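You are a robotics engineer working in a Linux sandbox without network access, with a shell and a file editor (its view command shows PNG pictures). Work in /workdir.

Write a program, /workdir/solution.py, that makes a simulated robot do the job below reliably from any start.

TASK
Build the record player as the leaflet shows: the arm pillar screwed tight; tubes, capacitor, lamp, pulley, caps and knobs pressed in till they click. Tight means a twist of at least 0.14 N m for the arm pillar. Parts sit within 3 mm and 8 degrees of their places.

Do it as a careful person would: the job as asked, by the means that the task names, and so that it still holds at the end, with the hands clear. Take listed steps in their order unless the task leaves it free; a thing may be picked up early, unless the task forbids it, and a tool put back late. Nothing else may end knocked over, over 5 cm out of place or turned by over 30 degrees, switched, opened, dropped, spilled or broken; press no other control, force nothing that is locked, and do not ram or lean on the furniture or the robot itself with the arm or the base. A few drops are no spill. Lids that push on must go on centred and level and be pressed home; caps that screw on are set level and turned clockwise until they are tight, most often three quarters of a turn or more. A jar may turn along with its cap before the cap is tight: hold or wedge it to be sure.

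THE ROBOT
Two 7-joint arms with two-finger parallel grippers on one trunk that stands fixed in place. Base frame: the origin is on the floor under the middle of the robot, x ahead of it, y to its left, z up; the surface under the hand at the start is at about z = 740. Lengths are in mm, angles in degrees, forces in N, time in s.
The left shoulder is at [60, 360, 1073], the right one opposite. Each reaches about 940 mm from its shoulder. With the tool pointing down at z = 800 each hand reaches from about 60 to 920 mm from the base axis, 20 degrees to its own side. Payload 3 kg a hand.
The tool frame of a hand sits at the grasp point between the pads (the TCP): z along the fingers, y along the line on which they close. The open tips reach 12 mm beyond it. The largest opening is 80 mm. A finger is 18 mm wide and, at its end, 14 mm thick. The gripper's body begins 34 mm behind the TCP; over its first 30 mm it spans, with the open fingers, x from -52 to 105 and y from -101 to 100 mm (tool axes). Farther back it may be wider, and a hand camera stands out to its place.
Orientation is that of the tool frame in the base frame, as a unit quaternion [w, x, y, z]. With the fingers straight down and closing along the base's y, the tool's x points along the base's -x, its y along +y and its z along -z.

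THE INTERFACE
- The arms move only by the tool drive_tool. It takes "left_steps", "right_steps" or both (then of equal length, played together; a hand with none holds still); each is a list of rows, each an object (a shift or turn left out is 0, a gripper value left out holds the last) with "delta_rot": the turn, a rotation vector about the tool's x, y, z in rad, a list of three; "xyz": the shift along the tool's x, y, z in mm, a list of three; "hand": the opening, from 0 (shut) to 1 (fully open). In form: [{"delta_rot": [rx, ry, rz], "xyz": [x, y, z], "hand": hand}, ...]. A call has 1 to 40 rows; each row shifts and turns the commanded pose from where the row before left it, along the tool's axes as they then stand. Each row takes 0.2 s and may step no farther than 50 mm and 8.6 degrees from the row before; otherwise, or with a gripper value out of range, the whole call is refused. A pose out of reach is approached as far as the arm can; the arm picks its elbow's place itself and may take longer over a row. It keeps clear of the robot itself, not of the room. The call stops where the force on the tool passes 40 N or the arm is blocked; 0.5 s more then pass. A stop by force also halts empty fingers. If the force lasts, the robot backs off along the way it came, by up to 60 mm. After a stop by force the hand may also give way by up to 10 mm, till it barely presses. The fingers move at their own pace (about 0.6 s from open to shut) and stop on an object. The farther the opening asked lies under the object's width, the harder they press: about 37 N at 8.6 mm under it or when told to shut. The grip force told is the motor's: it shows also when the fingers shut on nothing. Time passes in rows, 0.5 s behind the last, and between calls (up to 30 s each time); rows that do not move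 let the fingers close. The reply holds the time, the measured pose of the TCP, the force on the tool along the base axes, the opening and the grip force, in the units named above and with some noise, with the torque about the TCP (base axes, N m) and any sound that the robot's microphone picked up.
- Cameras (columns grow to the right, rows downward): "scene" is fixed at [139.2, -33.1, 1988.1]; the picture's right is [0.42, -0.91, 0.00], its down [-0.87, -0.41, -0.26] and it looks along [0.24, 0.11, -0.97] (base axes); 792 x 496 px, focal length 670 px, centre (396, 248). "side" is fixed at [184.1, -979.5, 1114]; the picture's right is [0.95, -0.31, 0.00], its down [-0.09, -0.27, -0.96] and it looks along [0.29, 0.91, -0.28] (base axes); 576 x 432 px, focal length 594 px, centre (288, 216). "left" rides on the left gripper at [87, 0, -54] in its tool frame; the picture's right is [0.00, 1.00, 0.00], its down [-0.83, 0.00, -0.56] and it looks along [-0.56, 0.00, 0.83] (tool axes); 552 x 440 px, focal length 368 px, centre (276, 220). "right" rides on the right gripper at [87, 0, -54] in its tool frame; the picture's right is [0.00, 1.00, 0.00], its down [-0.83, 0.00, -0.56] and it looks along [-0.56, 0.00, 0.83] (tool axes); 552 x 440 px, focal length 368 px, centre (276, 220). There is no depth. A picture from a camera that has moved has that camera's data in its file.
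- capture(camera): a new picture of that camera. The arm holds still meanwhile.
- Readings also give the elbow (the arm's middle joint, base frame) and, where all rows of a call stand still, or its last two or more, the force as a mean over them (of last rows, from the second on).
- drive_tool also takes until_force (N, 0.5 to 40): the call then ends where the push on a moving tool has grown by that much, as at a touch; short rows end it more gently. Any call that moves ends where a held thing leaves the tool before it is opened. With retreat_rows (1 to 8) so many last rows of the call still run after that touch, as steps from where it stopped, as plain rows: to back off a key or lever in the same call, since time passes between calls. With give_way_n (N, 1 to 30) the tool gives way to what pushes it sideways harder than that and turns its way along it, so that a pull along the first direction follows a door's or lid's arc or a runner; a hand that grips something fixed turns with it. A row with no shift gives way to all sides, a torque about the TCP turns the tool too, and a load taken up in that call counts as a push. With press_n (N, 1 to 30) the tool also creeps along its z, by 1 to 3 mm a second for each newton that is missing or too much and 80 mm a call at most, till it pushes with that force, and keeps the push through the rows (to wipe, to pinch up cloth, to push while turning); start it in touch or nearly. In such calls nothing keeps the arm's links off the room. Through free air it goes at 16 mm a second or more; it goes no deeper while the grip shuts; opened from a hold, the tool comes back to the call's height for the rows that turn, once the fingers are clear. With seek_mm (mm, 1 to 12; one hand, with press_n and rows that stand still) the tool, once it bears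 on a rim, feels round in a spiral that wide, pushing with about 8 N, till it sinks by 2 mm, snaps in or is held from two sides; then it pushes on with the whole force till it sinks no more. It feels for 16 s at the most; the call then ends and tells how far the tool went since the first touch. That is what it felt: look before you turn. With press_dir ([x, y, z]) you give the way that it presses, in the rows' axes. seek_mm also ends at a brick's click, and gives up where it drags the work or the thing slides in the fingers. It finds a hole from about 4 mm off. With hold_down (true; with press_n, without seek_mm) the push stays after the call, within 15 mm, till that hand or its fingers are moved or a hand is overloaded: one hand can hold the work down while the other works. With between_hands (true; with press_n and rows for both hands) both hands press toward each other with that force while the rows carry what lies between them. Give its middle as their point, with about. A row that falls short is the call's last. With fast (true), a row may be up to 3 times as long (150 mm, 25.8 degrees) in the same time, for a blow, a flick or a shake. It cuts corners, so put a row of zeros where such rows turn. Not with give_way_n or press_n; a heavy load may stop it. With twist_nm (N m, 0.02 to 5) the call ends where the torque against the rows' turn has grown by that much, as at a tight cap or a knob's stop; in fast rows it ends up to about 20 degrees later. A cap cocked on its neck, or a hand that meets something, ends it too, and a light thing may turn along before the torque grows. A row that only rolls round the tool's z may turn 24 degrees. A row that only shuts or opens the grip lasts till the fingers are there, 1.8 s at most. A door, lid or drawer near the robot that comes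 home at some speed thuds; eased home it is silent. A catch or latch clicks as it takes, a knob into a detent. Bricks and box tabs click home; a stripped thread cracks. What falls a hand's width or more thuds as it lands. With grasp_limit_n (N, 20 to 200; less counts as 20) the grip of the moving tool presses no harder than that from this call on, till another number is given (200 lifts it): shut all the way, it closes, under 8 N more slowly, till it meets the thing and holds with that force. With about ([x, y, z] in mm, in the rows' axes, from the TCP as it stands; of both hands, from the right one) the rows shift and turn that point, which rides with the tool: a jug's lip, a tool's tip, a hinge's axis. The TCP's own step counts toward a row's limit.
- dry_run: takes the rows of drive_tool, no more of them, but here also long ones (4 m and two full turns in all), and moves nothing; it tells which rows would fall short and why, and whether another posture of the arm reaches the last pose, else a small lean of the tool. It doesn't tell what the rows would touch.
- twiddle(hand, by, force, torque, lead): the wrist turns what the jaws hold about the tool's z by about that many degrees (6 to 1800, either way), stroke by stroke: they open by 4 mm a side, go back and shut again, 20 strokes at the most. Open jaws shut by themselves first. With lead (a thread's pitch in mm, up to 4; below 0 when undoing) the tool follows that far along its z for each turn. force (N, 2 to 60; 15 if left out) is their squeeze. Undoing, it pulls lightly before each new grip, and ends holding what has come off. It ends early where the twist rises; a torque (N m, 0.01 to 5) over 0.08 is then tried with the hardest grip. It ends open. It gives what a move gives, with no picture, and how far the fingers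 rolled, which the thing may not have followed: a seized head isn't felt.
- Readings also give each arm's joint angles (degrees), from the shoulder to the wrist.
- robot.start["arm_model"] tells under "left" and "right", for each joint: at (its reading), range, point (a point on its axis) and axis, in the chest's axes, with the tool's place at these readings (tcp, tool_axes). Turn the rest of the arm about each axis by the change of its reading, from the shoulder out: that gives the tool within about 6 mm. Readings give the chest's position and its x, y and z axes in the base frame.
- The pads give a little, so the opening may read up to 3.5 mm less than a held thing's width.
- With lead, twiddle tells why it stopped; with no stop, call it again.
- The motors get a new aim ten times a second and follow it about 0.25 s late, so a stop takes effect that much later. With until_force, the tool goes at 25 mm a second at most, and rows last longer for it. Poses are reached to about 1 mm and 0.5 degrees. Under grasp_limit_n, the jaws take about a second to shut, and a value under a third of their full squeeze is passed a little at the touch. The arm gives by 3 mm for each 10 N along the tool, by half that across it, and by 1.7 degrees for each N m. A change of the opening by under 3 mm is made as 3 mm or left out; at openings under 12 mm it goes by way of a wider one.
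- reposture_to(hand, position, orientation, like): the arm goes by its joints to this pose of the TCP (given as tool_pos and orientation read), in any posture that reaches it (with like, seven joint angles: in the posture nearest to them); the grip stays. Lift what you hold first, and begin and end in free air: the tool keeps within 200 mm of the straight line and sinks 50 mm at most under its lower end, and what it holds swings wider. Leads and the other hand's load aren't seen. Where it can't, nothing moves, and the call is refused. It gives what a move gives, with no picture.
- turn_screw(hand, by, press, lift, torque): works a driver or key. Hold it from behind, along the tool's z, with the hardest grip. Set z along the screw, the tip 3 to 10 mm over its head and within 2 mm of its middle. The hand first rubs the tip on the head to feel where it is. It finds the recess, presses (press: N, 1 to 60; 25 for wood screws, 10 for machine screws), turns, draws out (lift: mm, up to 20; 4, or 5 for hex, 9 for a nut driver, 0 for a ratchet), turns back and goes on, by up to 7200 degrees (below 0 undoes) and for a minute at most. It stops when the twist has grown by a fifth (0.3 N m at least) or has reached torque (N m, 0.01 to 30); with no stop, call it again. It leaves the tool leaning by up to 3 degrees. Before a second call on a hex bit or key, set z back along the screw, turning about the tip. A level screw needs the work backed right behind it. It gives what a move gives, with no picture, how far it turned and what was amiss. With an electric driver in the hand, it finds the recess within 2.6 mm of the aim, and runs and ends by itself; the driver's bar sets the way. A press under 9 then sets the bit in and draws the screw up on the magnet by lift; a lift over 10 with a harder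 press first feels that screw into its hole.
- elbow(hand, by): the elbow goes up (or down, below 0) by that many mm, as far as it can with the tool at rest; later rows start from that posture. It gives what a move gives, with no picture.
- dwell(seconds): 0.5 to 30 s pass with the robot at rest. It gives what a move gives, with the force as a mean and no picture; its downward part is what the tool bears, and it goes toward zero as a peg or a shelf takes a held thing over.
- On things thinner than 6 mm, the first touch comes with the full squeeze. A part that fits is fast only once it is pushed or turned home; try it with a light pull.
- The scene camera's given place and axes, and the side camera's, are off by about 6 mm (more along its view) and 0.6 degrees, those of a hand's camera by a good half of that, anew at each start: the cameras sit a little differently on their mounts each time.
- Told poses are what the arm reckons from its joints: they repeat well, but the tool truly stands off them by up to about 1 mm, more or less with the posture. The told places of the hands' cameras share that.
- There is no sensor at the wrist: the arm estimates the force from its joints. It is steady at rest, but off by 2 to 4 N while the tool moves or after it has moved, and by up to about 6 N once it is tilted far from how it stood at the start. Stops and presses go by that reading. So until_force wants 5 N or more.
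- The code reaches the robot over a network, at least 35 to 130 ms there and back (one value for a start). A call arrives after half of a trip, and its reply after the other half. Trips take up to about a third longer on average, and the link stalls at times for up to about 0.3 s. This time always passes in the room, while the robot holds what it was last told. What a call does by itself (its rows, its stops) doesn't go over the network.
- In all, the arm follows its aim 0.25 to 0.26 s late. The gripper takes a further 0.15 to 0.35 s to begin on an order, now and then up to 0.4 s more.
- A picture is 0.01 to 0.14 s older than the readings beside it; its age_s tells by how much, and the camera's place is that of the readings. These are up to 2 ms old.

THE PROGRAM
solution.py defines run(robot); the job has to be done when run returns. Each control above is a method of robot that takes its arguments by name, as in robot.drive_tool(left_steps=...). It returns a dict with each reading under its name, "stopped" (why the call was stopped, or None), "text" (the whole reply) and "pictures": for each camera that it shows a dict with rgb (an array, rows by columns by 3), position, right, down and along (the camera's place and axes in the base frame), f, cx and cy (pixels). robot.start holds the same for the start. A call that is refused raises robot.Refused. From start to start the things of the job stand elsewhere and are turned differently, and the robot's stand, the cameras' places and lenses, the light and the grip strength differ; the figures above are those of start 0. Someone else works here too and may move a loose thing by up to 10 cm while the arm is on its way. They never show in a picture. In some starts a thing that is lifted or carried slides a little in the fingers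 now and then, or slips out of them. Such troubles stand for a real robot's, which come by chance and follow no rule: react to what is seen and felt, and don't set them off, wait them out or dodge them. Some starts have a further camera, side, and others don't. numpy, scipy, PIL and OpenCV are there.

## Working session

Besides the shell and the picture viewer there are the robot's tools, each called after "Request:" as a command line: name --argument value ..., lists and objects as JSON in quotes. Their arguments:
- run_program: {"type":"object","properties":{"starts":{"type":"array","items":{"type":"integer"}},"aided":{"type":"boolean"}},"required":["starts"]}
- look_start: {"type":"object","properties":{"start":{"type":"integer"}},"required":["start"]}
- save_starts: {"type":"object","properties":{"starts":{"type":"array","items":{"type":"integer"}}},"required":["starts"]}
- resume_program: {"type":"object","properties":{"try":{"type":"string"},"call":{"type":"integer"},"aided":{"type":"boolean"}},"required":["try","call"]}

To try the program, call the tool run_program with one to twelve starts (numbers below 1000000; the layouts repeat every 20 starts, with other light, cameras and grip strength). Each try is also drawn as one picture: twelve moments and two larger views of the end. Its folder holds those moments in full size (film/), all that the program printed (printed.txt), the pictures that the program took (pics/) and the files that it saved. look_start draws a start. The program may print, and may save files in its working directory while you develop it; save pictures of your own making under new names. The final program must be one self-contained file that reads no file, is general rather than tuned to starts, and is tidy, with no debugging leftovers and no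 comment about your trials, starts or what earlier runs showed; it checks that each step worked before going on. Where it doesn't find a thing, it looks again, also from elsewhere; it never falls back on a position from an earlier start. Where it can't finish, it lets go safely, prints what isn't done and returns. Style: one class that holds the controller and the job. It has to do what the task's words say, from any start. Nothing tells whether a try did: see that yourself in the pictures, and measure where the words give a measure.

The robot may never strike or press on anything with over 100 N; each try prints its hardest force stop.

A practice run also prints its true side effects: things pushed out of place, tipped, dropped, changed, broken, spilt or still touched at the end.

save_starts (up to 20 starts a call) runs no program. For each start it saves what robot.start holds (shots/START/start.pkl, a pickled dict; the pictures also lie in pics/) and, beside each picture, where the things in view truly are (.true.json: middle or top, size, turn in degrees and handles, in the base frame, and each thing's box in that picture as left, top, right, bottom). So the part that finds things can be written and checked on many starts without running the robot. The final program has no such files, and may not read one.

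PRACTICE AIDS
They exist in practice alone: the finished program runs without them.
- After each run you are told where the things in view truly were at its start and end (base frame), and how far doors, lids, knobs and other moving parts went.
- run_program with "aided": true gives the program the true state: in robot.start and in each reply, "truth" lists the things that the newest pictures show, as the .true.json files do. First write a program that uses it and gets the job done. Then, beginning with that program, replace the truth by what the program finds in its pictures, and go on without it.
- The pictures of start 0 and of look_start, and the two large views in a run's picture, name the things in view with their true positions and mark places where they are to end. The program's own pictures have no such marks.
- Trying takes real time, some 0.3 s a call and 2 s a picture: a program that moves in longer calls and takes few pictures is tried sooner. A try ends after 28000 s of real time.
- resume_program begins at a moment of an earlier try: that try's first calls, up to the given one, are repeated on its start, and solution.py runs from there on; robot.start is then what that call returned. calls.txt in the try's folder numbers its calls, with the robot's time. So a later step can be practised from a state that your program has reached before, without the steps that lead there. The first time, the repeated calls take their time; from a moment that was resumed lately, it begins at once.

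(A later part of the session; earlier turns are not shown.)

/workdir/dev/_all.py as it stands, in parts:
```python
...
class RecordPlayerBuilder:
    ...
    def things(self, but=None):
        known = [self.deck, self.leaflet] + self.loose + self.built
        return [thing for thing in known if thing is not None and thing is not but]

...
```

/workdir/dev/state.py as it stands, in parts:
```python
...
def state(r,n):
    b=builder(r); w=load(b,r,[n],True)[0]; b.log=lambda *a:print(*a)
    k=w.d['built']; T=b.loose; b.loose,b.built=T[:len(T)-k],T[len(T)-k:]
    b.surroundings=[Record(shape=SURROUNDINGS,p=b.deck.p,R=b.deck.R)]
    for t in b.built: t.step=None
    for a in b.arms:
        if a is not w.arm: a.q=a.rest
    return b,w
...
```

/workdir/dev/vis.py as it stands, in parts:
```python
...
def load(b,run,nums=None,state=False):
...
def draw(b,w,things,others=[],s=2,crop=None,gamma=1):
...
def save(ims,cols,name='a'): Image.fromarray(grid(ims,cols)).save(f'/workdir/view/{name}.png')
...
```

```bash
cd /workdir; sed -n 1,24p runs/027_start224/log.txt | cut -c1-220; echo; sed -n 135,160p runs/027_start224/log.txt | cut -c1-220; cat src/30_find.py
```

```text
[13 48 60s/45w5c]    refused left [ 28.7  22.1  -0.8 110.7   0.3  47.3  27.6] [-24.4 -37.9   0.  124.6  -4.2 102.4 -24.9] 2
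[34 125 158s/128w15c] found platter [812.2 426.5 739.9] [0. 0. 1.] 0.88 [187.5 377.1 -42.1] False 
[34 125 158s/152w22c] found tone arm [ 626.  -272.   739.9] [0. 0. 1.] 0.65 [ -57.3 -321.2  -48.9] False 
[34 125 158s/156w23c] found transformer [ 688.5 -426.1  739.9] [0. 0. 1.] 0.65 [  63.7 -475.4  -42.2] False 
[34 125 158s/166w27c] found idler wheel [457.7 341.5 739.9] [0. 0. 1.] 0.64 [-167.   292.2  -57. ] False 
[34 125 158s/184w31c] found tube [658.4 294.  757.2] [-0.9 -0.5 -0.1] 0.69 [  1.5 227.6 -47.2] False 
[34 125 158s/239w46c] found spindle cap [645.7 384.2 739.9] [0. 0. 1.] 0.63 [ 20.9 334.9 -54.1] 0.4 
[34 125 158s/242w47c] found speed knob [ 616.2 -189.1  739.9] [0. 0. 1.] 0.65 [  -8.5 -238.4  -53.1] 0.2 
[34 125 158s/247w48c] found control knob [ 736.  -240.4  739.9] [0. 0. 1.] 0.78 [ 111.3 -289.7  -52.8] 0.4 
[34 125 158s/247w48c] found control knob [ 792.2 -277.5  739.9] [0. 0. 1.] 0.73 [ 167.5 -326.8  -52.8] 0.4 
[34 125 158s/249w49c] found bearing [469.4 498.4 739.9] [0. 0. 1.] 0.65 [-155.3  449.1  -51.5] False 
[34 125 158s/255w51c] found pivot cap [ 846.8 -237.4  739.9] [0. 0. 1.] 0.63 [ 222.  -286.7  -53.5] 0.4 
[34 125 158s/296w62c] found tube [423.8 160.9 757.2] [ 0.8  0.6 -0.1] 0.62 [-172.1  133.9  -47.2] False 
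[34 125 158s/296w62c] found arm pillar [601.8 268.  772.2] [0.9 0.4 0. ] 0.59 [  3.9 232.2 -29.7] False 
[34 125 158s/296w62c] found counterweight [ 474.  -187.8  739.9] [0. 0. 1.] 0.57 [-150.7 -237.1  -54.9] False 
[34 125 158s/296w62c] found lamp [ 484.7 -364.2  748.9] [-0.5  0.9  0. ] 0.57 [-145.3 -403.2  -53. ] False 
[34 125 158s/296w62c] found pulley [448.7 401.8 739.9] [0. 0. 1.] 0.53 [-176.   352.5  -53.1] 0.4 
[34 125 158s/296w62c] found arm rest [448.8   6.7 739.9] [0. 0. 1.] 0.51 [-175.9  -42.6  -40.1] False 
[34 125 158s/296w62c] found capacitor [ 574.2 -467.8  755.9] [ 0.9 -0.5  0. ] 0.51 [ -25.8 -531.4  -46. ] False 
[34 125 158s/296w62c] stock 16 missing []
[34 125 158s/328w73c] PLAN bearing left 2.58 pitch 45.0 [ 0.  0. 17.] 21.8 [8. 8.] seat
[35 130 196s/347w73c] recheck bearing 0.48 0.8 [ 0.5 -0.   0. ] -10.0 2
[36 133 203s/352w74c] recheck bearing 0.02 0.08 [ 2.8  0.2 -0. ] 0.0 1
[36 133 203s/352w74c] TROUBLE bearing the bearing isn't where it was 

[81 510 835s/1286w303c] recheck platter 0.91 0.99 [-0.1  0.2  0. ] 0.0 1
[82 513 842s/1292w304c] recheck platter 0.88 0.97 [ 0.1 -0.3  0.2] -0.0 1
[82 525 856s/1301w304c] at grasp [-0.3 -0.  -0.4] [ 0.2 -0.1  0.1]
[82 526 858s/1303w304c] grip 38.0 38 [-4.2 -1.   7.5]
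[82 526 858s/1309w307c]    way 6 37 19.09 [ 53.5  62.1  75.2  98.9 110.1 115.2 143.2 172.6 172.8 172.8]
[82 528 865s/1316w307c]    carry 9 [-0.7 -0.   0.7  0.1 -0.3 -0.   0. ] 0.39
[82 529 867s/1317w307c] DROP platter [ 66.  295.3  22.5]
[82 531 869s/1319w307c] TROUBLE platter dropped the platter 
[83 534 872s/1321w307c]    truth platter [ 69.3 293.7 -26.9] tilt 10 yaw -143.0
[86 544 884s/1330w308c] deck 0.93 0.93 [-0.1  0.5  0. ] -0.02
[86 544 884s/1331w309c] refuted spindle cap [645.7 384.2 739.9] 0.02 0.29
[86 544 884s/1451w356c] found platter [691.7 339.4 754.6] [0.1 0.1 1. ] 0.4 [ 69.1 292.8 -27.7] False propped
[86 544 884s/1451w356c] stock 4 missing ['spindle cap']
[88 550 922s/1470w356c] refuted arm pillar [601.8 268.  772.2] 0.21 0.32
[88 550 922s/1574w426c] stock 2 missing ['platter', 'spindle cap', 'arm pillar']
[90 557 960s/1663w473c] found platter [691.4 339.7 755.2] [0.1 0.1 1. ] 0.74 [ 68.9 293.1 -27.1] False propped
[90 557 960s/1686w488c] found arm pillar [703.  328.6 806.3] [-1.   0.1  0.1] 0.32 [ 48.4 282.1   6.4] False propped
[90 557 960s/1686w488c] stock 2 missing ['spindle cap']
[92 563 997s/1713w496c] stock 2 missing ['spindle cap', 'arm pillar']
[94 572 1017s/1734w504c] found arm pillar [922.  212.9 753.2] [ 1. -0.  0.] 0.53 [327.3 162.2 -48.7] False 
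[94 572 1017s/1734w504c] stock 2 missing ['spindle cap']
[94 572 1017s/1745w510c] PLAN platter left 7.01 pitch 5.0 [ 0.  0. 34.] 38 [8. 8.] relay
[95 577 1037s/1758w511c] recheck platter 0.89 0.99 [ 0.1 -0.4  0.1] 0.33 1
[96 580 1044s/1763w512c] recheck platter 0.86 0.96 [0.1 0.1 0.1] 0.44 1
[96 592 1058s/1771w512c] at grasp [0.6 0.1 0. ] [-0.1 -0.  -0. ]
[96 593 1060s/1773w512c] grip 37.1 38 [-2.1 -0.1  1.5]
    # ------------------------------------------------------------------ finding things

    def mosaic(self, views, height, hidden):
        """A map of how far a level plane looks lighter and warmer than the table, 4 mm to the cell."""
        grid = np.stack(np.meshgrid(np.arange(150, 1200, 4.0), np.arange(-800, 800, 4.0), [height], indexing="ij"), -1)[:, :, 0]
        total, count = np.zeros(grid.shape[:2]), np.zeros(grid.shape[:2])
        for view in views:
            bare = self.expect(view, hidden)[1] < 0
            seen = np.log(view.rgb + 8)
            light, warm = seen.mean(2), seen[..., 0] - seen[..., 2]
            greyest = bare & (warm < np.percentile(warm[bare], 35)) & (light > np.percentile(light[bare], 15))
            pale = np.clip((light - np.median(light[greyest]) - 0.1) / 0.25, 0, 1)
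            pale *= np.clip((warm - np.median(warm[greyest]) - 0.01) / 0.05, 0, 1)
            pixels = self.project(view, grid)
            shown = self.in_frame(view, pixels) & (self.sample(bare.astype(np.float32), pixels) > 0.99)
            total += shown * self.sample(pale.astype(np.float32), pixels)
            count += shown
        return grid, ((total - count / 2) / np.maximum(count, 1)).astype(np.float32)

    def find_patches(self, views, middle, span, light, dark, yaws, hidden):
        """The turns and places round a middle at which one rectangle looks light and the rest of a larger one dark."""
        grid, pale = self.mosaic(views, middle[2], hidden)
        cells = np.stack(np.meshgrid(*[np.arange(-260, 261, 4.0)] * 2, [0.0], indexing="ij"), -1)[:, :, 0]
        scores = []
        for yaw in yaws:
            local = (cells @ turn("z", yaw))[..., :2]
            inner, outer = (((local >= low) & (local <= high)).all(-1) for low, high in (light, dark))
            kernel = inner / inner.sum() - (outer & ~inner) / (outer & ~inner).sum()
            scores.append(cv2.filter2D(pale, -1, kernel.astype(np.float32), borderType=cv2.BORDER_CONSTANT))
        best, turns = np.max(scores, 0), np.argmax(scores, 0)
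        peaks = np.argwhere((best == ndimage.maximum_filter(best, 9)) & (np.abs(grid - middle)[..., :2] < span).all(-1))
        peaks = sorted(map(tuple, peaks), key=lambda cell: -best[cell])[:5]
        return [(yaws[turns[cell]], grid[cell]) for cell in peaks]

    def find_deck(self, views):
        half = np.array(DECK_HALF)
        for yaw, place in self.find_patches(views, [600, 0, self.table + DECK_HEIGHT], (350, 500), (-half, half),
                                            (-half - 20, half + 20), range(-90, 90, 3), []):
            ways = [Record(name="chassis", shape=DECK, p=place, R=turn("z", yaw + more)) for more in (0, 180)]
            shown = [view for view in views if self.in_frame(view, self.project(view, place), -50)]
            shares = [np.mean([self.fit([view], copy(deck), [], (6, 6, 3, 0.3, 0.3, 2), (14, 10, 6, 3, 2)) for view in shown] or [0])
                      for deck in ways]
            if max(shares) > 0.5:
                deck = ways[int(np.argmax(shares))]
                self.fit(shown, deck, [], (6, 6, 2, 0, 0, 2), (10, 6, 4))
                return deck
        return None

    def find_leaflet(self, views):
        """The leaflet that leans behind the chassis."""
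        def best(starts):
            boards = [(Record(name="leaflet", shape=LEAFLET, p=place + aside * R[:, 1], R=R @ turn("y", LEAFLET_LEAN)), R)
                      for place, R, asides in starts for aside in asides]
            shares = [self.fit(views, board, [self.deck], (6, 15, 0.5, 0, 1, 2), (14, 10, 6, 3, 2), R) for board, R in boards]
            return boards[np.argmax(shares)][0] if max(shares, default=0) > 0.3 else None

        half = LEAFLET_HALF
        patches = self.find_patches(views, self.deck.p + [260, 0, -DECK_HEIGHT], (130, 250), ((0, -half), (30, half)),
                                    ((-25, -half - 30), (30, half + 30)), range(-30, 31, 2), [self.deck])
        board = best((place, turn("z", yaw), (0, -25, 25)) for yaw, place in patches)
        return board and best([(board.p, self.heading(board), range(-150, 151, 15))])

    @staticmethod
    def heading(thing):
        """Level axes that face the way a thing does."""
        return turn("z", np.degrees(np.arctan2(thing.R[1, 0], thing.R[0, 0])))

    def expect(self, view, things):
        """The picture that the known things and the fingers should give: log colours and indices."""
        height, width = view.rgb.shape[:2]
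        pixels = np.stack(np.meshgrid(np.arange(1.5, width, 4), np.arange(1.5, height, 4)), -1)
        _, colour, index = self.cast(view, pixels.reshape(-1, 2), things + [view.fingers])
        colour, index = colour.reshape(*pixels.shape[:2], 3), index.reshape(pixels.shape[:2])
        return [cv2.resize(image.astype(np.float32), (width, height), interpolation=cv2.INTER_NEAREST) for image in (colour, index)]

    def balance(self, view, things):
        """Takes the light's strength and tint out of a picture, and marks what the known things don't or can't explain."""
        seen, (expected, index) = np.log(view.rgb + 8), self.expect(view, things + self.surroundings)
        flat = cv2.erode((np.abs(cv2.Laplacian(expected[..., 0], -1)) < 1e-3).astype(np.uint8), np.ones((7, 7))) > 0
        bare = flat & ((index < 0) | np.isclose(expected[..., 0], math.log(BEIGE[0]), atol=0.01))
        gain = cv2.GaussianBlur(seen, (0, 0), 0.8) - expected
        local = np.median(gain[bare], 0) if bare.any() else np.zeros(3)
        for slack, size in ((0.3, 60), (0.15, 30), (0.1, 20)):
            weight = (bare * self.likeness(gain - local, np.zeros(3), 0.08, slack)).astype(np.float32)[::4, ::4, None] + 1e-4
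            small = np.concatenate([(gain - local)[::4, ::4] * (weight - 1e-4), weight], 2).astype(np.float32)
            small = cv2.GaussianBlur(small, (0, 0), size / 4)
            local = local + cv2.resize(small[..., :3] / (small[..., 3:] + 0.01), seen.shape[1::-1])
        view.plain = (gain - local + expected).astype(np.float32)
        light = seen.mean(2)
        glints = cv2.GaussianBlur(np.clip(light - cv2.medianBlur(light, 5) - 0.08, 0, 0.2), (0, 0), 3) / 0.012
        mat = np.isclose(expected[..., 0], math.log(MAT[0]), atol=0.01).astype(np.uint8)
        ringed = cv2.erode(cv2.dilate(mat, np.ones((15, 15))), np.ones((21, 21)))
        odd = bare * np.clip(1 - self.likeness(gain - local, np.zeros(3), 0.1, 0.22) + glints, 0, 1)
        view.odd = np.maximum(odd, 0.7 * ringed).astype(np.float32)
        view.expected = expected
        view.on_chassis = np.isin(index, [k for k, thing in enumerate(things) if thing is self.deck or hasattr(thing, "step")])

    @staticmethod
    def likeness(seen, colour, hue_slack=None, light_slack=0.4):
        """How alike log colours are, from 0 to 1."""
        gap = seen - colour
        light = gap.mean(-1)
        if hue_slack is None:
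            hue_slack = 0.09 + 0.25 * np.linalg.norm(colour - colour.mean(-1, keepdims=True), axis=-1)
        return np.exp(-0.5 * (((gap - light[..., None]) ** 2).sum(-1) / hue_slack ** 2 + (light / light_slack) ** 2))

    def seeds(self, views, name):
        """Pixels at which a key patch of a part may lie, the likeliest first."""
        seeds = []
        for view, key in product(views, KINDS[name].keys):
            colour, size = np.log(key[0]), key[2] * view.f / (view.p[2] - self.table) * max(-view.R[2, 2], 0.7)
            usual = cv2.dilate(self.likeness(view.expected, colour, None, 0.7).astype(np.float32), np.ones((13, 13)))
            odd = np.maximum(view.odd, view.on_chassis * np.clip(1 - 4 * usual, 0, 1))
            if name == "platter":
                odd = cv2.morphologyEx(odd, cv2.MORPH_CLOSE, np.ones((int(3 * size),) * 2))
            like = (odd * self.likeness(view.plain, colour)).astype(np.float32)
            blob = cv2.GaussianBlur(like, (0, 0), 0.6 * size) - 0.8 * cv2.GaussianBlur(like, (0, 0), 1.5 * size)
            peaks = np.argwhere((blob == ndimage.maximum_filter(blob, int(2 * size) | 1)) & (blob > 0.07))
            seeds += [Record(merit=blob[peak], pixel=np.array(peak[::-1], float), view=view, key=key)
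                      for peak in sorted(map(tuple, peaks), key=lambda peak: -blob[peak])[:4]]
        return sorted(seeds, key=lambda seed: -seed.merit)

    def sightings(self, seeds, others):
        """The seeds that other pictures bear out best, each with the point at which they meet."""
        eyes, merits = np.array([seed.view.p for seed in seeds]), np.array([seed.merit for seed in seeds])
        rays, heights = np.vstack([self.rays(seed.view, seed.pixel[None]) for seed in seeds]), self.table + np.arange(4, 170, 2.0)
        for seed, eye, ray in zip(seeds, eyes, rays):
            points = eye + np.outer((heights - eye[2]) / min(ray[2], -0.1), ray)
            misses = np.linalg.norm(np.cross(points[:, None] - eyes, rays), axis=2) / seed.key[2]
            votes = np.exp(-2 * misses ** 2) @ (merits * [other.key is seed.key and other.view is not seed.view for other in seeds])
            votes *= self.distance(points, others + self.surroundings) > 0
            seed.point, seed.votes = points[votes.argmax()], votes.max() * seed.merit
        chosen = []
        for seed in sorted(seeds, key=lambda seed: -seed.votes):
            if seed.votes > 0.004 and sum(np.linalg.norm(seed.point - other.point) < 25 for other in chosen) < 2:
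                chosen.append(seed)
        return chosen

    def guesses(self, seed, name, lying, height, others):
        """The likeliest places and headings of a part, with a given tilt and height, whose key patch lies near a seed."""
        model, view, key, pixel = KINDS[name], seed.view, seed.key, seed.pixel
        low, high = self.bounds(model.shape)
        step = min(12.0, 400 / np.linalg.norm(np.maximum(high - key[1], key[1] - low)))
        span = 360 if model.symmetry == 1 or abs(lying[2, 2]) < 0.99 else 180 if model.symmetry else 1
        scale = view.f / (view.p[2] - self.table)
        grain, reach = max(1.5, 0.8 * scale), (key[2] + 3) * scale
        shifts = np.stack(np.meshgrid(*[np.arange(-reach, reach + 0.1, grain)] * 2), -1).reshape(-1, 2)
        shifts = shifts[np.hypot(*shifts.T) < reach]
        others, slopes, found = others + [view.fingers], self.slopes(view), []
        spacing = max(4.0, 4 * scale, len(self.outline(model.shape, 300 * UP, 4 / scale)[0]) / 75)
        for yaw in np.arange(0, span, step):
            R = turn("z", yaw) @ lying
            patch = R @ key[1]

            def place(at):
                ray = self.rays(view, at[None])[0]
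                return view.p + ray * (height + patch[2] - view.p[2]) / min(ray[2], -0.1) - patch

            part = Record(name=name, shape=model.shape, R=R, p=place(pixel), propped=False)
            edges = self.edges(view, part, others, spacing)
            if len(edges.pixels) > 8:
                spots = edges.pixels[:, None] + shifts
                gradient = sum(self.sample(slopes[k], spots) * edges.normals[:, None, k:k + 1] for k in (0, 1))
                score = np.clip(self.response(gradient, edges) / 0.3, -0.3, np.where(edges.faint, 0.5, 1)[:, None]).sum(0)
                best = np.argsort(-score)[:40]
                beside = (edges.pixels + np.array([2.5, -2.5])[:, None, None] * edges.normals).reshape(-1, 2)
                colours = self.cast(view, beside, [part] + others)[1]
                alike = self.likeness(self.sample(view.plain, beside[:, None] + shifts[best]), colours[:, None], None, 0.5).mean(0)
                score = score[best] / (len(spots) + 10) * alike
                part.p = place(pixel + shifts[best[score.argmax()]])
                found.append((score.max(), part))
        scores = np.array([score for score, _ in found])
        peaks = np.flatnonzero((scores >= np.roll(scores, 1)) & (scores >= np.roll(scores, -1)) & (scores > 0.15))
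        return [found[k][1] for k in peaks[np.argsort(-scores[peaks])][:2]]

    def colour_fit(self, view, part, others):
        """How much of the part is in view, how well its colours agree, and how bare it is round it."""
        low, high = self.bounds(part.shape)
        corners = np.array([np.where(corner, high, low) for corner in np.ndindex(2, 2, 2)])
        pixels = self.project(view, corners @ part.R.T + part.p)
        low, high = pixels.min(0), pixels.max(0)
        grid = np.stack(np.meshgrid(*np.linspace(1.1 * low - 0.1 * high, 1.1 * high - 0.1 * low, 32).T), -1).reshape(-1, 2)
        whole = self.cast(view, grid, [part])[2] == 0
        _, colour, index = self.cast(view, grid, [part] + others + [view.fingers] + self.surroundings)
        seen, framed = self.sample(view.plain, grid), self.in_frame(view, grid)
        inside = (index == 0) & framed
        ring = np.diff([ndimage.binary_dilation(whole.reshape(32, 32), iterations=k) for k in (1, 3)], axis=0).ravel()
        ring &= framed & (index <= len(others))
        if not inside.any() or not ring.any():
            return 0.0, 0.0, 0.0
        apart = (index[ring] > 0) * (0.75 - self.likeness(seen[ring], np.median(seen[inside], 0), None, 0.5))
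        return (inside.sum() / whole.sum(), self.likeness(seen[inside], colour[inside], None, 0.5).mean(),
                np.maximum(self.likeness(seen[ring], colour[ring] - 0.1, 0.12, 0.35), apart).mean())

    def showing(self, views, part, others, least):
        """The views in which at least this share of a part should be seen."""
        size = np.ptp(self.bounds(part.shape))
        views = [view for view in views if self.in_frame(view, self.project(view, part.p), -4 * size)]
        return [view for view in views if self.colour_fit(view, part, others)[0] > least]

    def judge(self, views, part, others, reaches=(4, 3, 2), freedom=(4, 4, 0, 0, 0, 8), least=0.5):
        """Fits a part to the pictures that show it; notes the share of its edges that fit, and how sure it is."""
        views, part.share, part.sure = self.showing(views, part, others, least), 0.0, 0.0
        if views:
            part.share = self.fit(views, part, others, freedom, reaches)
            _, colours, bare = np.mean([self.colour_fit(view, part, others) for view in views], 0)
            part.terms = part.share, colours, bare, len(views)  #D
            part.sure = part.share * math.sqrt(colours * bare)
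        return part

    def polish(self, views, part, others, **options):
        """Tries poses near that of a resting part, and the part turned end for end; gives the surest."""
        middle, aside = KINDS[part.name].keys[0][1], unit(np.cross(UP, part.R[:, 2] + 0.1 * part.R[:, 1]))
        nudges = [(0, 0, 0), (0, 3, 0), (0, -3, 0), (0, 0, 3), (0, 0, -3)]
        if abs(part.R[2, 2]) < 0.9:
            nudges += [(5, 2, 0), (-5, 2, 0), (5, -2, 0), (-5, -2, 0), (180, 0, 0), (180, 0, 4), (180, 0, -4)]
        tries = []
        for yaw, sideways, lengthways in nudges:
            new = copy(part)
            new.R = turn("z", yaw) @ part.R
            new.p = part.p + ((part.R - new.R) @ middle) * [1, 1, 0] + sideways * aside + lengthways * np.cross(aside, UP)
            tries.append(self.judge(views, new, others, (4, 3, 2, 2), **options))
        return max(tries, key=lambda new: new.sure + new.share / 4)

    def reverse(self, part):
        """Turns the pose of a cap or ring end for end."""
        part.p, part.R = part.p + self.bounds(part.shape)[1][2] * part.R[:, 2], part.R * [1, -1, -1]

    def bore_fit(self, views, part, others):
        """Above 0 as far as those ends of a cap that show bear out which of them is bored, below 0 as far as they gainsay it."""
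        (body, top, bore), votes = part.shape, 0.0
        rings = np.multiply.outer([0.0, 0.5 * bore.r0, (bore.r0 + body.r0) / 2], turn("z", np.arange(0, 360, 20.0)[:, None])[:, :, 0])
        for view, (height, sign) in product(views, ((0.0, 1), (top.z1, -1))):
            points = part.p + (rings + height * UP) @ part.R.T
            pixels = self.project(view, points)
            if sign * unit(points[0, 0] - view.p) @ part.R[:, 2] > 0.35 and self.in_frame(view, pixels).all():
                if (self.cast(view, pixels.reshape(-1, 2), [part, view.fingers] + others)[2] == 0).mean() > 0.9:
                    light = np.log(self.sample(view.rgb, pixels).mean(-1) + 8)
                    votes += sign * np.clip(np.median(light[2]) - np.percentile(light[:2], 15) - 0.25, -0.2, 0.5)
        return votes

    @cache
    def resting_poses(self, name):
        """The ways in which a part can rest on a level top, the usual one first: its axes and its origin's height."""
        model = KINDS[name]
        points, (tilt, height) = self.skin(model.shape, np.ptp(self.bounds(model.shape)) / 40), model.lies or (0, 0.0)
        poses = [(turn("y", tilt), height)]
        for heading in range(0, 360 // model.symmetry if model.symmetry else 1, 90):
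            ways = turn("y", np.arange(181.0)[:, None]) @ turn("z", heading)
            heights = -(ways[:, 2] @ points.T).min(1)
            middles = heights + ways[:, 2] @ points.mean(0)
            for k in np.flatnonzero((middles == ndimage.minimum_filter(middles, 31, mode="mirror")) & (middles < 40)):
                if all(ways[k, 2] @ R[2] < 0.95 for R, _ in poses):
                    poses.append((ways[k], heights[k]))
        return poses

    @cache
    def tilts(self, name):
        """Tilts all round, in which a fallen part may lie propped on something."""
        model, angles = KINDS[name], range(5, 60, 10) if name == "platter" else range(10, 180, 20)
        points = self.skin(model.shape, np.ptp(self.bounds(model.shape)) / 10)
        ways = [turn("y", tilt) @ turn("z", heading) for tilt in angles
                for heading in np.arange(0, 360 / model.symmetry if model.symmetry else 1, 22.5 / math.sin(math.radians(tilt)))]
        return [R for R in ways if name == "platter" or np.ptp(points @ R[2]) < 95]

    def levels(self, seed, others):
        """The heights of the tops on which something that shows at a seed may lie."""
        eye, ray = seed.view.p, self.rays(seed.view, seed.pixel[None])[0]
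        for top in [self.table] + [thing.p[2] + thing.shape[0].high[2] for thing in others if thing.name in ("chassis", "platter")]:
            point = eye + ray * (top + 10 - eye[2]) / min(ray[2], -0.1)
            above, below = self.distance(np.array([point, point - 10 * UP]), others)
            if above > 0 and (top == self.table or below < 1) and self.distance(point - 10 * UP, self.surroundings) > 0:
                yield top

    def candidates(self, views, name, poses, others, wanted):
        """The places at which the pictures may show a part of this kind in one of the resting poses."""
        found = []
        for seed in self.seeds(views, name)[:40]:
            certain = [part for part in found if part.sure > CERTAIN]
            if len(certain) >= wanted:
                break
            for top, (R, height) in product(self.levels(seed, others + certain), poses):
                for part in self.guesses(seed, name, R, top + height, others):
                    if not any(self.alike(part, old) for old in found) and not self.overlap(part, certain):
                        found.append(self.judge(views, part, others))
        best = self.shortlist(views, found, others, 3 + min(len(poses), 5))
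        for part in best:
            part.sure *= 1.0 if part.R[2] @ poses[0][0][2] > 0.95 else 0.92
        return best

    def propped(self, views, name, others):
        """The poses in which the pictures may show a part of this kind leaning on something."""
        seeds, found, freedom = self.seeds(views, name)[:60], [], (4, 4, 4, 6, 6, 8)
        for seed, R in product(self.sightings(seeds, others)[:4] if seeds else (), self.tilts(name)):
            for part in self.guesses(seed, name, R, seed.point[2] - R[2] @ seed.key[1], others):
                found.append(self.judge(views, part, others, (6, 4, 3, 2), freedom))
                part.sure *= self.support(part, others)
        best = self.shortlist(views, found, others, 6, freedom=freedom)
        for part in best:
            part.sure, part.propped = 0.85 * part.sure * self.support(part, others), True
        return best

    def support(self, part, others):
        """How credible it is that a part leans on one of the others, without sinking into it or into the table."""
        surface = self.skin(part.shape, 3.0) @ part.R.T + part.p
        flaw = max(abs(self.distance(surface, others).min()) - 3.5, self.table - surface[:, 2].min() - 2, 0)
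        part.flaw = flaw  #D
        return math.exp(-flaw / 4)

    def shortlist(self, views, found, others, count, **options):
        """The surest few of a part's poses that truly differ, polished and with the right end up."""
        best = []
        for part in sorted(found, key=lambda part: -part.sure):
            rivals = [other for other in best if other.R[2] @ part.R[2] > 0.95]
            if len(best) < count and part.sure > 0.8 * FAINT and not self.overlap(part, rivals):
                best.append(self.polish(views, part, others, **options))
        for part in best:
            if self.bore_fit(views, part, others) < 0 if part.name in CAPS else part.name in RINGS and part.R[2, 2] < 0:
                self.reverse(part)
            part.votes = part.name in CAPS and self.bore_fit(views, part, others)  #D
        return best

    @staticmethod
    def alike(one, other):
        """Whether two poses of a part come to nearly the same."""
        symmetry, cosines = KINDS[one.name].symmetry, (one.R * other.R).sum(0)
        around = abs(cosines[0]) if symmetry == 2 else cosines[0] if symmetry else 1.0
        return np.linalg.norm(one.p - other.p) < 2.5 and min(around, cosines[2]) > 0.99

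    def overlap(self, part, others):
        """Whether the part would share its room with one of the others."""
        core = np.array([np.mean(self.bounds([solid]), 0) for solid in part.shape]) @ part.R.T + part.p
        return bool(others) and self.distance(core, others).min() < 0.5

    def missing(self):
        """The names of the parts that aren't accounted for."""
        known = self.things() + [arm.load for arm in self.arms if arm.load]
        return Counter(step.name for step in STEPS) - Counter(thing.name for thing in known)

    def forget(self, part):
        self.loose = [other for other in self.loose if other is not part]

    def take_stock(self, views, fallen, least):
        """Forgets the loose parts that the pictures don't bear out, and looks in them for all that are missing."""
        for view in views:
            self.balance(view, self.things())
        for part in self.loose:
            others = self.things(but=part)
            if self.showing(views, part, others, 0.8):
                seen = self.judge(views, copy(part), others)
                if seen.sure < FAINT:
                    self.log('refuted', part.name, part.p, seen.sure, seen.share)  #D
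                    self.forget(part)
        for view in views if self.missing() else ():
            self.balance(view, self.things())
        found = []
        for name in filter(self.missing().get, KINDS):
            poses = self.resting_poses(name)[:None if fallen else 1]
            found += self.candidates(views, name, poses, self.things(), self.missing()[name])
            self.accept(found, CERTAIN)
            if fallen and name in self.missing():
                found += self.propped(views, name, self.things())
        self.accept(found, least)
        self.log('stock', len(views), 'missing', list(self.missing()))  #D

    def accept(self, found, least):
        """Takes the surest candidates for the missing parts; where one has proved false before, only a clear one."""
        for part in sorted(found, key=lambda part: -part.sure):
            bar = CLEAR if self.overlap(part, [ghost for ghost in self.ghosts if ghost.name == part.name]) else 0.0
            room = not self.overlap(part, self.loose if part.propped else self.things())
            if part.name in self.missing() and part.sure > max(least, bar) and room:
                self.loose.append(part)
                self.log('found', part.name, part.p, part.R[:, 2], part.sure, (self.middle(part) - self.deck.p), part.votes, 'propped' * part.propped)  #D
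```

```bash
cd /workdir; cat src/20_vision.py; cat dev/vis.py dev/findtest.py
```

```text
    # ------------------------------------------------------------------ models in pictures

    @staticmethod
    def cast_solid(solid, eye, rays):
        """Where rays from the eye first meet a solid: distances (inf for a miss) and normals."""
        rays = np.where(np.abs(rays) < 1e-9, 1e-9, rays)
        if not solid.round:
            one, other = (solid.low - eye) / rays, (solid.high - eye) / rays
            entry = np.minimum(one, other)
            depth = entry.max(1)
            depth[(depth > np.maximum(one, other).min(1)) | (depth < 0)] = np.inf
            return depth, -np.sign(rays) * np.eye(3)[entry.argmax(1)]
        start, flat = eye[:2] - solid.at, rays[:, :2]
        taper = (solid.r1 - solid.r0) / (solid.z1 - solid.z0)
        height, radius = (solid.z1, solid.r1) if eye[2] > solid.z0 else (solid.z0, solid.r0)
        depth = (height - eye[2]) / rays[:, 2]
        off = np.hypot(*(start + depth[:, None] * flat).T)
        depth[(off > radius) | (off < solid.hole) | (depth < 0)] = np.inf
        normal = np.outer(-np.sign(rays[:, 2]), UP)
        walls = [(solid.r0, taper, 1)] + ([(solid.hole, 0.0, -1)] if solid.hole else [])
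        for radius, slope, side in walls:
            level = radius + slope * (eye[2] - solid.z0)
            a = (flat ** 2).sum(1) - (slope * rays[:, 2]) ** 2 + 1e-12
            b = flat @ start - level * slope * rays[:, 2]
            square = b * b - a * (start @ start - level * level)
            t = (-b - side * np.sqrt(np.maximum(square, 0))) / a
            z = eye[2] + t * rays[:, 2]
            hit = (square > 0) & (t > 0) & (t < depth) & (z >= solid.z0) & (z <= solid.z1)
            depth[hit] = t[hit]
            normal[hit, :2] = side * unit(start + t[hit, None] * flat[hit])
            normal[hit, 2] = -slope
        return depth, unit(normal)

    @staticmethod
    def may_hit(low, high, eye, rays):
        """Which rays pass through the ball round a box."""
        towards = (low + high) / 2 - eye
        return towards @ towards - np.maximum(rays @ towards, 0) ** 2 < (high - low) @ (high - low) / 4 + 1

    def cast(self, view, pixels, things):
        """What pixels should show: depth, log colour and the index of the thing (-1 for the table)."""
        rays = self.rays(view, pixels)
        depth = (self.table - view.p[2]) / np.minimum(rays[:, 2], -1e-6)
        colour = np.tile(np.log(GREY), (len(rays), 1))
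        index = np.full(len(rays), -1)
        for number, thing in enumerate(things):
            eye, local = (view.p - thing.p) @ thing.R, rays @ thing.R
            reached = np.flatnonzero(self.may_hit(*self.bounds(thing.shape), eye, local))
            for solid in thing.shape if len(reached) else ():
                near = reached[self.may_hit(solid.low, solid.high, eye, local[reached])]
                if len(near):
                    found, normal = self.cast_solid(solid, eye, local[near])
                    first = found < depth[near]
                    near = near[first]
                    shade = np.log(0.6 + 0.4 * np.maximum(normal[first] @ thing.R[2], -0.3))
                    depth[near], index[near] = found[first], number
                    colour[near] = solid.colour + shade[:, None]
        return depth, colour, index

    @staticmethod
    def bounds(shape):
        return np.min([solid.low for solid in shape], 0), np.max([solid.high for solid in shape], 0)

    def middle(self, part):
        return part.p + part.R @ np.mean(self.bounds(part.shape), 0)

    @staticmethod
    def rays(view, pixels):
        return unit(np.c_[(pixels - view.centre) / view.f, np.ones(len(pixels))] @ view.R.T)

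    @staticmethod
    def project(view, points):
        local = (points - view.p) @ view.R
        return view.centre + view.f * local[..., :2] / np.maximum(local[..., 2:], 1.0)

    @staticmethod
    def in_frame(view, pixels, border=0):
        size = np.array(view.rgb.shape[1::-1]) - 1
        return ((pixels >= border) & (pixels <= size - border)).all(-1)

    @staticmethod
    def sample(image, pixels):
        grid = np.asarray(pixels, np.float32)
        return cv2.remap(image, grid.reshape(len(grid), -1, 2), None, cv2.INTER_LINEAR,
                         borderMode=cv2.BORDER_REPLICATE).reshape(grid.shape[:-1] + image.shape[2:])

    @staticmethod
    def slopes(view):
        """How the picture's colours change along its rows and down its columns, relative to their brightness."""
        blurred = cv2.GaussianBlur(view.rgb, (0, 0), 0.8)
        return [cv2.Sobel(blurred, -1, *order, scale=0.25) / (view.smooth + np.float32(8)) for order in ((1, 0), (0, 1))]

    @staticmethod
    def outline(shape, eye, step):
        """Points and tangents along a shape's edges and along its contours as seen from the eye."""
        points, tangents, lines = [], [], []
        for s in shape:
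            if not s.round:
                for axis in range(3):
                    for corner in np.ndindex(2, 2):
                        start = np.where(np.insert(corner, axis, 0), s.high, s.low)
                        lines.append((start, np.where(np.arange(3) == axis, s.high, start)))
                continue
            for z, r in ((s.z0, s.r0), (s.z1, s.r1), (s.z0, s.hole), (s.z1, s.hole)):
                if r:
                    angle = np.linspace(0, 2 * np.pi, max(8, int(2 * np.pi * r / step)), endpoint=False)
                    cos, sin = np.cos(angle), np.sin(angle)
                    points.append(np.c_[s.at[0] + r * cos, s.at[1] + r * sin, np.full(len(cos), z)])
                    tangents.append(np.c_[-sin, cos, 0 * cos])
            away = eye[:2] - s.at
            level = (s.r0 + (s.r1 - s.r0) * (eye[2] - s.z0) / (s.z1 - s.z0)) / (np.hypot(*away) + 1e-9)
            for side in (-1, 1) if abs(level) < 1 else ():
                angle = math.atan2(away[1], away[0]) + side * math.acos(level)
                out = np.array([math.cos(angle), math.sin(angle)])
                lines.append((np.r_[s.at + s.r0 * out, s.z0], np.r_[s.at + s.r1 * out, s.z1]))
        for start, end in lines:
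            count = int(np.linalg.norm(end - start) / step + 0.5)
            if count:
                points.append(start + np.outer((np.arange(count) + 0.5) / count, end - start))
                tangents.append(np.tile(unit(end - start), (count, 1)))
        return np.vstack(points), np.vstack(tangents)

    def edges(self, view, thing, others, spacing=3.0):
        """The thing's visible edges: points, pixels, normals and the colour step across each."""
        eye = (view.p - thing.p) @ thing.R
        low, high = self.bounds(thing.shape)
        step = spacing * np.linalg.norm(eye - (low + high) / 2) / view.f
        local, tangents = self.outline(thing.shape, eye, step)
        points = local @ thing.R.T + thing.p
        pixels = self.project(view, points)
        along = unit(self.project(view, points + 0.1 * tangents @ thing.R.T) - pixels)
        normals = np.c_[-along[:, 1], along[:, 0]]
        keep = np.flatnonzero(self.in_frame(view, pixels, 3))
        probes = pixels[keep] + np.array([0, 0.7, -0.7])[:, None, None] * normals[keep]
        depth, colour, index = self.cast(view, probes.reshape(-1, 2), [thing] + others)
        colour, index = colour.reshape(3, -1, 3), index.reshape(3, -1)
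        contrast = colour[1] - colour[2]
        plain = np.linalg.norm(contrast, axis=1) > 0.4
        faint = ~plain & (index[1] != index[2])
        contrast[faint] = 1.0
        seen = depth[:len(keep)] > np.linalg.norm(points[keep] - view.p, axis=1) - 1.0
        seen &= (plain | faint) & (index[1:] == 0).any(0)
        keep = keep[seen]
        return Record(index=keep, points=points[keep], pixels=pixels[keep], normals=normals[keep],
                      contrast=unit(contrast[seen]), faint=faint[seen])

    @staticmethod
    def response(gradient, edges):
        """How strongly colour gradients (edge, trial, colour) agree with the edges' expected steps."""
        strength = np.einsum("ntc,nc->nt", gradient, edges.contrast)
        return np.where(edges.faint[:, None], 0.7 * np.abs(strength), strength)

    def match(self, view, edges, reach):
        """For each model edge, the offset of the picture's edge along its normal, and its strength."""
        offsets = np.arange(-reach - 0.5, reach + 0.6, 0.5)
        line = edges.pixels[:, None] + offsets[:, None] * edges.normals[:, None]
        half = 0.6 * edges.normals[:, None]
        ahead, behind = self.sample(view.rgb, line + half), self.sample(view.rgb, line - half)
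        mean = self.sample(view.smooth, edges.pixels)[:, None] + 8.0
        strength = self.response((ahead - behind) / mean, edges)
        middle = strength[:, 1:-1]
        peak = (middle >= strength[:, :-2]) & (middle > strength[:, 2:])
        merit = peak * np.sqrt(np.clip(middle, 0, 0.6)) * np.exp(-0.5 * (offsets[1:-1] / reach) ** 2)
        best, rows = merit.argmax(1) + 1, np.arange(len(line))
        before, top, after = (strength[rows, best + k] for k in (-1, 0, 1))
        shift = 0.25 * (before - after) / np.minimum(before - 2 * top + after, -1e-6)
        top = np.minimum(top, np.where(edges.faint, 0.13, 1.0)) * (merit.max(1) > 0)
        return offsets[best] + np.clip(shift, -0.25, 0.25), top

    def mismatch(self, view, thing, others, reach):
        """The offsets and strengths of a thing's edges, and how they change as it shifts and turns."""
        edges = self.edges(view, thing, others)
        if not len(edges.pixels):
            return np.zeros(0), np.zeros(0), np.zeros((0, 3)), np.zeros((0, 3))
        local = (edges.points - view.p) @ view.R
        slant = (edges.normals * local[:, :2]).sum(1) / local[:, 2]
        push = np.c_[edges.normals, -slant] * view.f / local[:, 2:] @ view.R.T
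        return *self.match(view, edges, reach), push, edges.points

    @staticmethod
    def solve(rows, offset, strength, reach, sofar):
        """The step that best removes the offsets, heedless of stray ones, and the share of edges that then fit."""
        trust, step = np.clip((strength - 0.05) / 0.25, 0, 1), np.zeros(len(sofar))
        for width in reach * np.array([1, 0.6, 0.4, 0.3, 0.3]):
            weight = trust / (1 + ((offset - rows @ step) / width) ** 2) ** 2
            step = np.linalg.solve(rows.T @ (rows * weight[:, None]) + np.eye(len(step)), rows.T @ (weight * offset) - sofar)
        fits = np.clip(strength / 0.15, 0, 1) * (np.abs(offset - rows @ step) < 1.2)
        return step, float(fits.sum() / max(len(fits), 1))

    def fit(self, views, thing, others, freedom, reaches=(6, 3, 2, 1.5), axes=np.eye(3), pivot=None):
        """Moves the thing till its edges lie on those of the pictures; gives the share that do.

        freedom: how far it may be expected to shift (mm) and turn (degrees) along each of the axes.
        """
        basis = np.kron(np.eye(2), axes) * np.r_[freedom[:3], np.radians(freedom[3:])]
        pivot = thing.p if pivot is None else pivot
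        total, share = np.zeros(6), 0.0
        for reach in reaches:
            found = [self.mismatch(view, thing, others + [view.fingers], reach) for view in views]
            offset, strength, push, points = map(np.concatenate, zip(*found))
            step, share = self.solve(np.c_[push, np.cross(points - pivot, push)] @ basis, offset, strength, reach, total)
            total += step
            shift, rotation = (basis @ step)[:3], spin((basis @ step)[3:])
            thing.p, thing.R, pivot = pivot + shift + rotation @ (thing.p - pivot), rotation @ thing.R, pivot + shift
        return share

import sys,glob,pickle,time,os
os.environ['OMP_NUM_THREADS']='1'; os.environ['OPENBLAS_NUM_THREADS']='1'
sys.path.insert(0,'/workdir/dev')
from PIL import Image
from show import grid
import build
_s=build.source(); exec(compile(_s,'/workdir/dev/_all.py','exec')); open('/workdir/dev/_all.py','w').write(_s) if os.environ.get('ALL','1')=='1' else 0
np.set_printoptions(precision=2,suppress=True,linewidth=170)
TN={'output transformer':'transformer','platter bearing':'bearing','motor pulley':'pulley','amplifier tube':'tube','pilot lamp':'lamp'}
def shape_of(n): return DECK if n=='chassis' else LEAFLET if n=='leaflet' else KINDS[n].shape
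def unpack(t): return t and Record(propped=False,name=t['name'],p=t['p'].copy(),R=t['R'].copy(),shape=shape_of(t['name']))
def builder(run):
    f=run+'/start.pkl' if os.path.exists(run+'/start.pkl') else run
    return RecordPlayerBuilder(Record(start=pickle.load(open(f,'rb')),Refused=KeyError))
def load(b,run,nums=None,state=False):
    out=[]
    for f in sorted(glob.glob(run+'/shot_*.pkl')):
        n=int(os.path.basename(f).split('_')[1])
        if nums is not None and n not in nums: continue
        d=pickle.load(open(f,'rb')); arm=b.arms[d['cam']=='right']; arm.width=d['width']; arm.p,arm.R=d['tool']; arm.q=d['q']
        if state:
            arm.camera=Record(**d['camera']); b.table=d['table']; T=[unpack(t) for t in d['things']]
            b.deck=([t for t in T if t.name=='chassis']+[None])[0]; b.leaflet=([t for t in T if t.name=='leaflet']+[None])[0]
            b.loose=[t for t in T if t.name in KINDS]; arm.load=unpack(d['load'])
        w=b.view_of(arm,d); w.tag=d['tag']; w.n=n; w.d=d; out.append(w)
    return out
def draw(b,w,things,others=[],s=2,crop=None,gamma=1):
    im=cv2.resize((255*(w.rgb/255)**gamma).astype('u1'),None,fx=s,fy=s,interpolation=cv2.INTER_CUBIC)
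    allp=[]
    for t in things:
        e=b.edges(w,t,[o for o in things+others+[w.fingers] if o is not t])
        if not len(e.pixels): continue
        off,st=b.match(w,e,2); allp.append(e.pixels)
        for p,o,k in zip(e.pixels,off,st):
            cv2.circle(im,tuple(np.round(((p+.5)*s-.5)*16).astype(int)),14,(0,255,0) if abs(o)<1 and k>.08 else (255,0,0),-1,cv2.LINE_AA,4)
    if crop and allp:
        c=(np.vstack(allp).min(0)+np.vstack(allp).max(0))/2*s
        im=cv2.getRectSubPix(im,(crop,crop),(float(round(c[0])),float(round(c[1]))))
    return im
def save(ims,cols,name='a'): Image.fromarray(grid(ims,cols)).save(f'/workdir/view/{name}.png')
def adjust(b,x,prior,model,n_views,reaches=(4,3,2,2,1.5),verbose=True):
    """model(x,k)->(view,thing,others); x refined by edge matches"""
    x=np.array(x,float); x0=x.copy(); prior=np.array(prior,float)
    for reach in reaches:
        Js,rs,ws=[],[],[]
        for k in range(n_views):
            w,t,o=model(x,k); e=b.edges(w,t,o)
            if not len(e.pixels): continue
            off,st=b.match(w,e,reach)
            eye=(w.p-t.p)@t.R; lo,hi=b.bounds(t.shape); step=3*np.linalg.norm(eye-(lo+hi)/2)/w.f
            n0=len(b.outline(t.shape,eye,step)[0])
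            J=np.zeros((len(off),len(x)))
            for i in np.flatnonzero(prior>0):
                for h in(1e-4,-1e-4):
                    y=x.copy(); y[i]+=h; w2,t2,_=model(y,k)
                    if t2.shape is t.shape and (t2.p==t.p).all() and (t2.R==t.R).all() and (w2.p==w.p).all() and (w2.R==w.R).all(): break
                    L=b.outline(t2.shape,(w2.p-t2.p)@t2.R,step)[0]
                    if len(L)==n0:
                        J[:,i]=((b.project(w2,L[e.index]@t2.R.T+t2.p)-e.pixels)*e.normals).sum(1)/h; break
            Js.append(J*prior); rs.append(off); ws.append(np.clip((st-.05)/.25,0,1))
        J=np.vstack(Js); r=np.concatenate(rs); tr=np.concatenate(ws); d=np.zeros(len(x)); tot=np.where(prior>0,(x-x0)/np.maximum(prior,1e-9),0)
        for width in reach*np.array([1,.6,.4,.3,.3]):
            wt=tr/(1+((r-J@d)/width)**2)**2
            H=J.T@(J*wt[:,None])+np.eye(len(x)); d=np.linalg.solve(H,J.T@(wt*r)-tot)
        x+=d*prior
        res=r-J@d
    if verbose: print('n',len(r),'rms',np.sqrt((wt*res**2).sum()/wt.sum()),'inl',np.mean((np.abs(res)<1)&(tr>0)))
    return x,np.sqrt(np.diag(np.linalg.inv(H)))*prior

def prepared(r):
    """builder with deck, calibration and leaflet from an e5-type run, and its scan views"""
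    b=builder(r); W=load(b,r,range(19,35),True); c=r+'/cal.pkl'
    if not os.path.exists(c):
        b.log=lambda *a: None
        pickle.dump(b.find_leaflet(W+load(b,r,range(1,19))),open(c,'wb')); del b.log
    b.leaflet=pickle.load(open(c,'rb'))
    return b,W
from vis import *
import resource
for s in sys.argv[1:]:
    t0=time.time(); r=(glob.glob(f'runs/009_start{s}')+glob.glob(f'runs/010_start{s}'))[0]; b,W=prepared(r); b.log=lambda *a: None
    b.surroundings=[Record(shape=SURROUNDINGS,p=b.deck.p,R=b.deck.R)]
    old=pickle.load(open(r+'/loose.pkl','rb')); b.take_stock(W,False,FAINT); out=[]
    for p in b.loose:
        q=min([o for o in old if o.name==p.name],key=lambda o:np.linalg.norm(o.p-p.p))
        e=np.linalg.norm(q.p-p.p)
        if e>1.5 or p.sure<.5: out.append('%s e%.1f %.2f (was %.2f)'%(p.name,e,p.sure,q.sure))
    print(s,round(time.time()-t0),'s',resource.getrusage(resource.RUSAGE_SELF).ru_maxrss//1024,'MB',list(b.missing()),out,flush=True)
```

```bash
cd /workdir; cat > dev/t.py <<'EOF'
from state import *
r='runs/027_start224'
b,w=state(r,95)
print(b.leaflet.p,b.deck.p)
P=[p for p in b.loose if p.name=='arm pillar']
W=load(b,r,[91,92,93,94])
ims=[draw(b,w,P,[t for t in b.things() if t is not P[0]],1) for w in W]
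W=load(b,r,[203,204,205,206])
ims+=[w.rgb.astype('u1') for w in W]
save(ims,4)
EOF
cd /workdir; python dev/t.py
```

```text
[859.27  14.89 740.69] [624.72  49.32 801.86]
```

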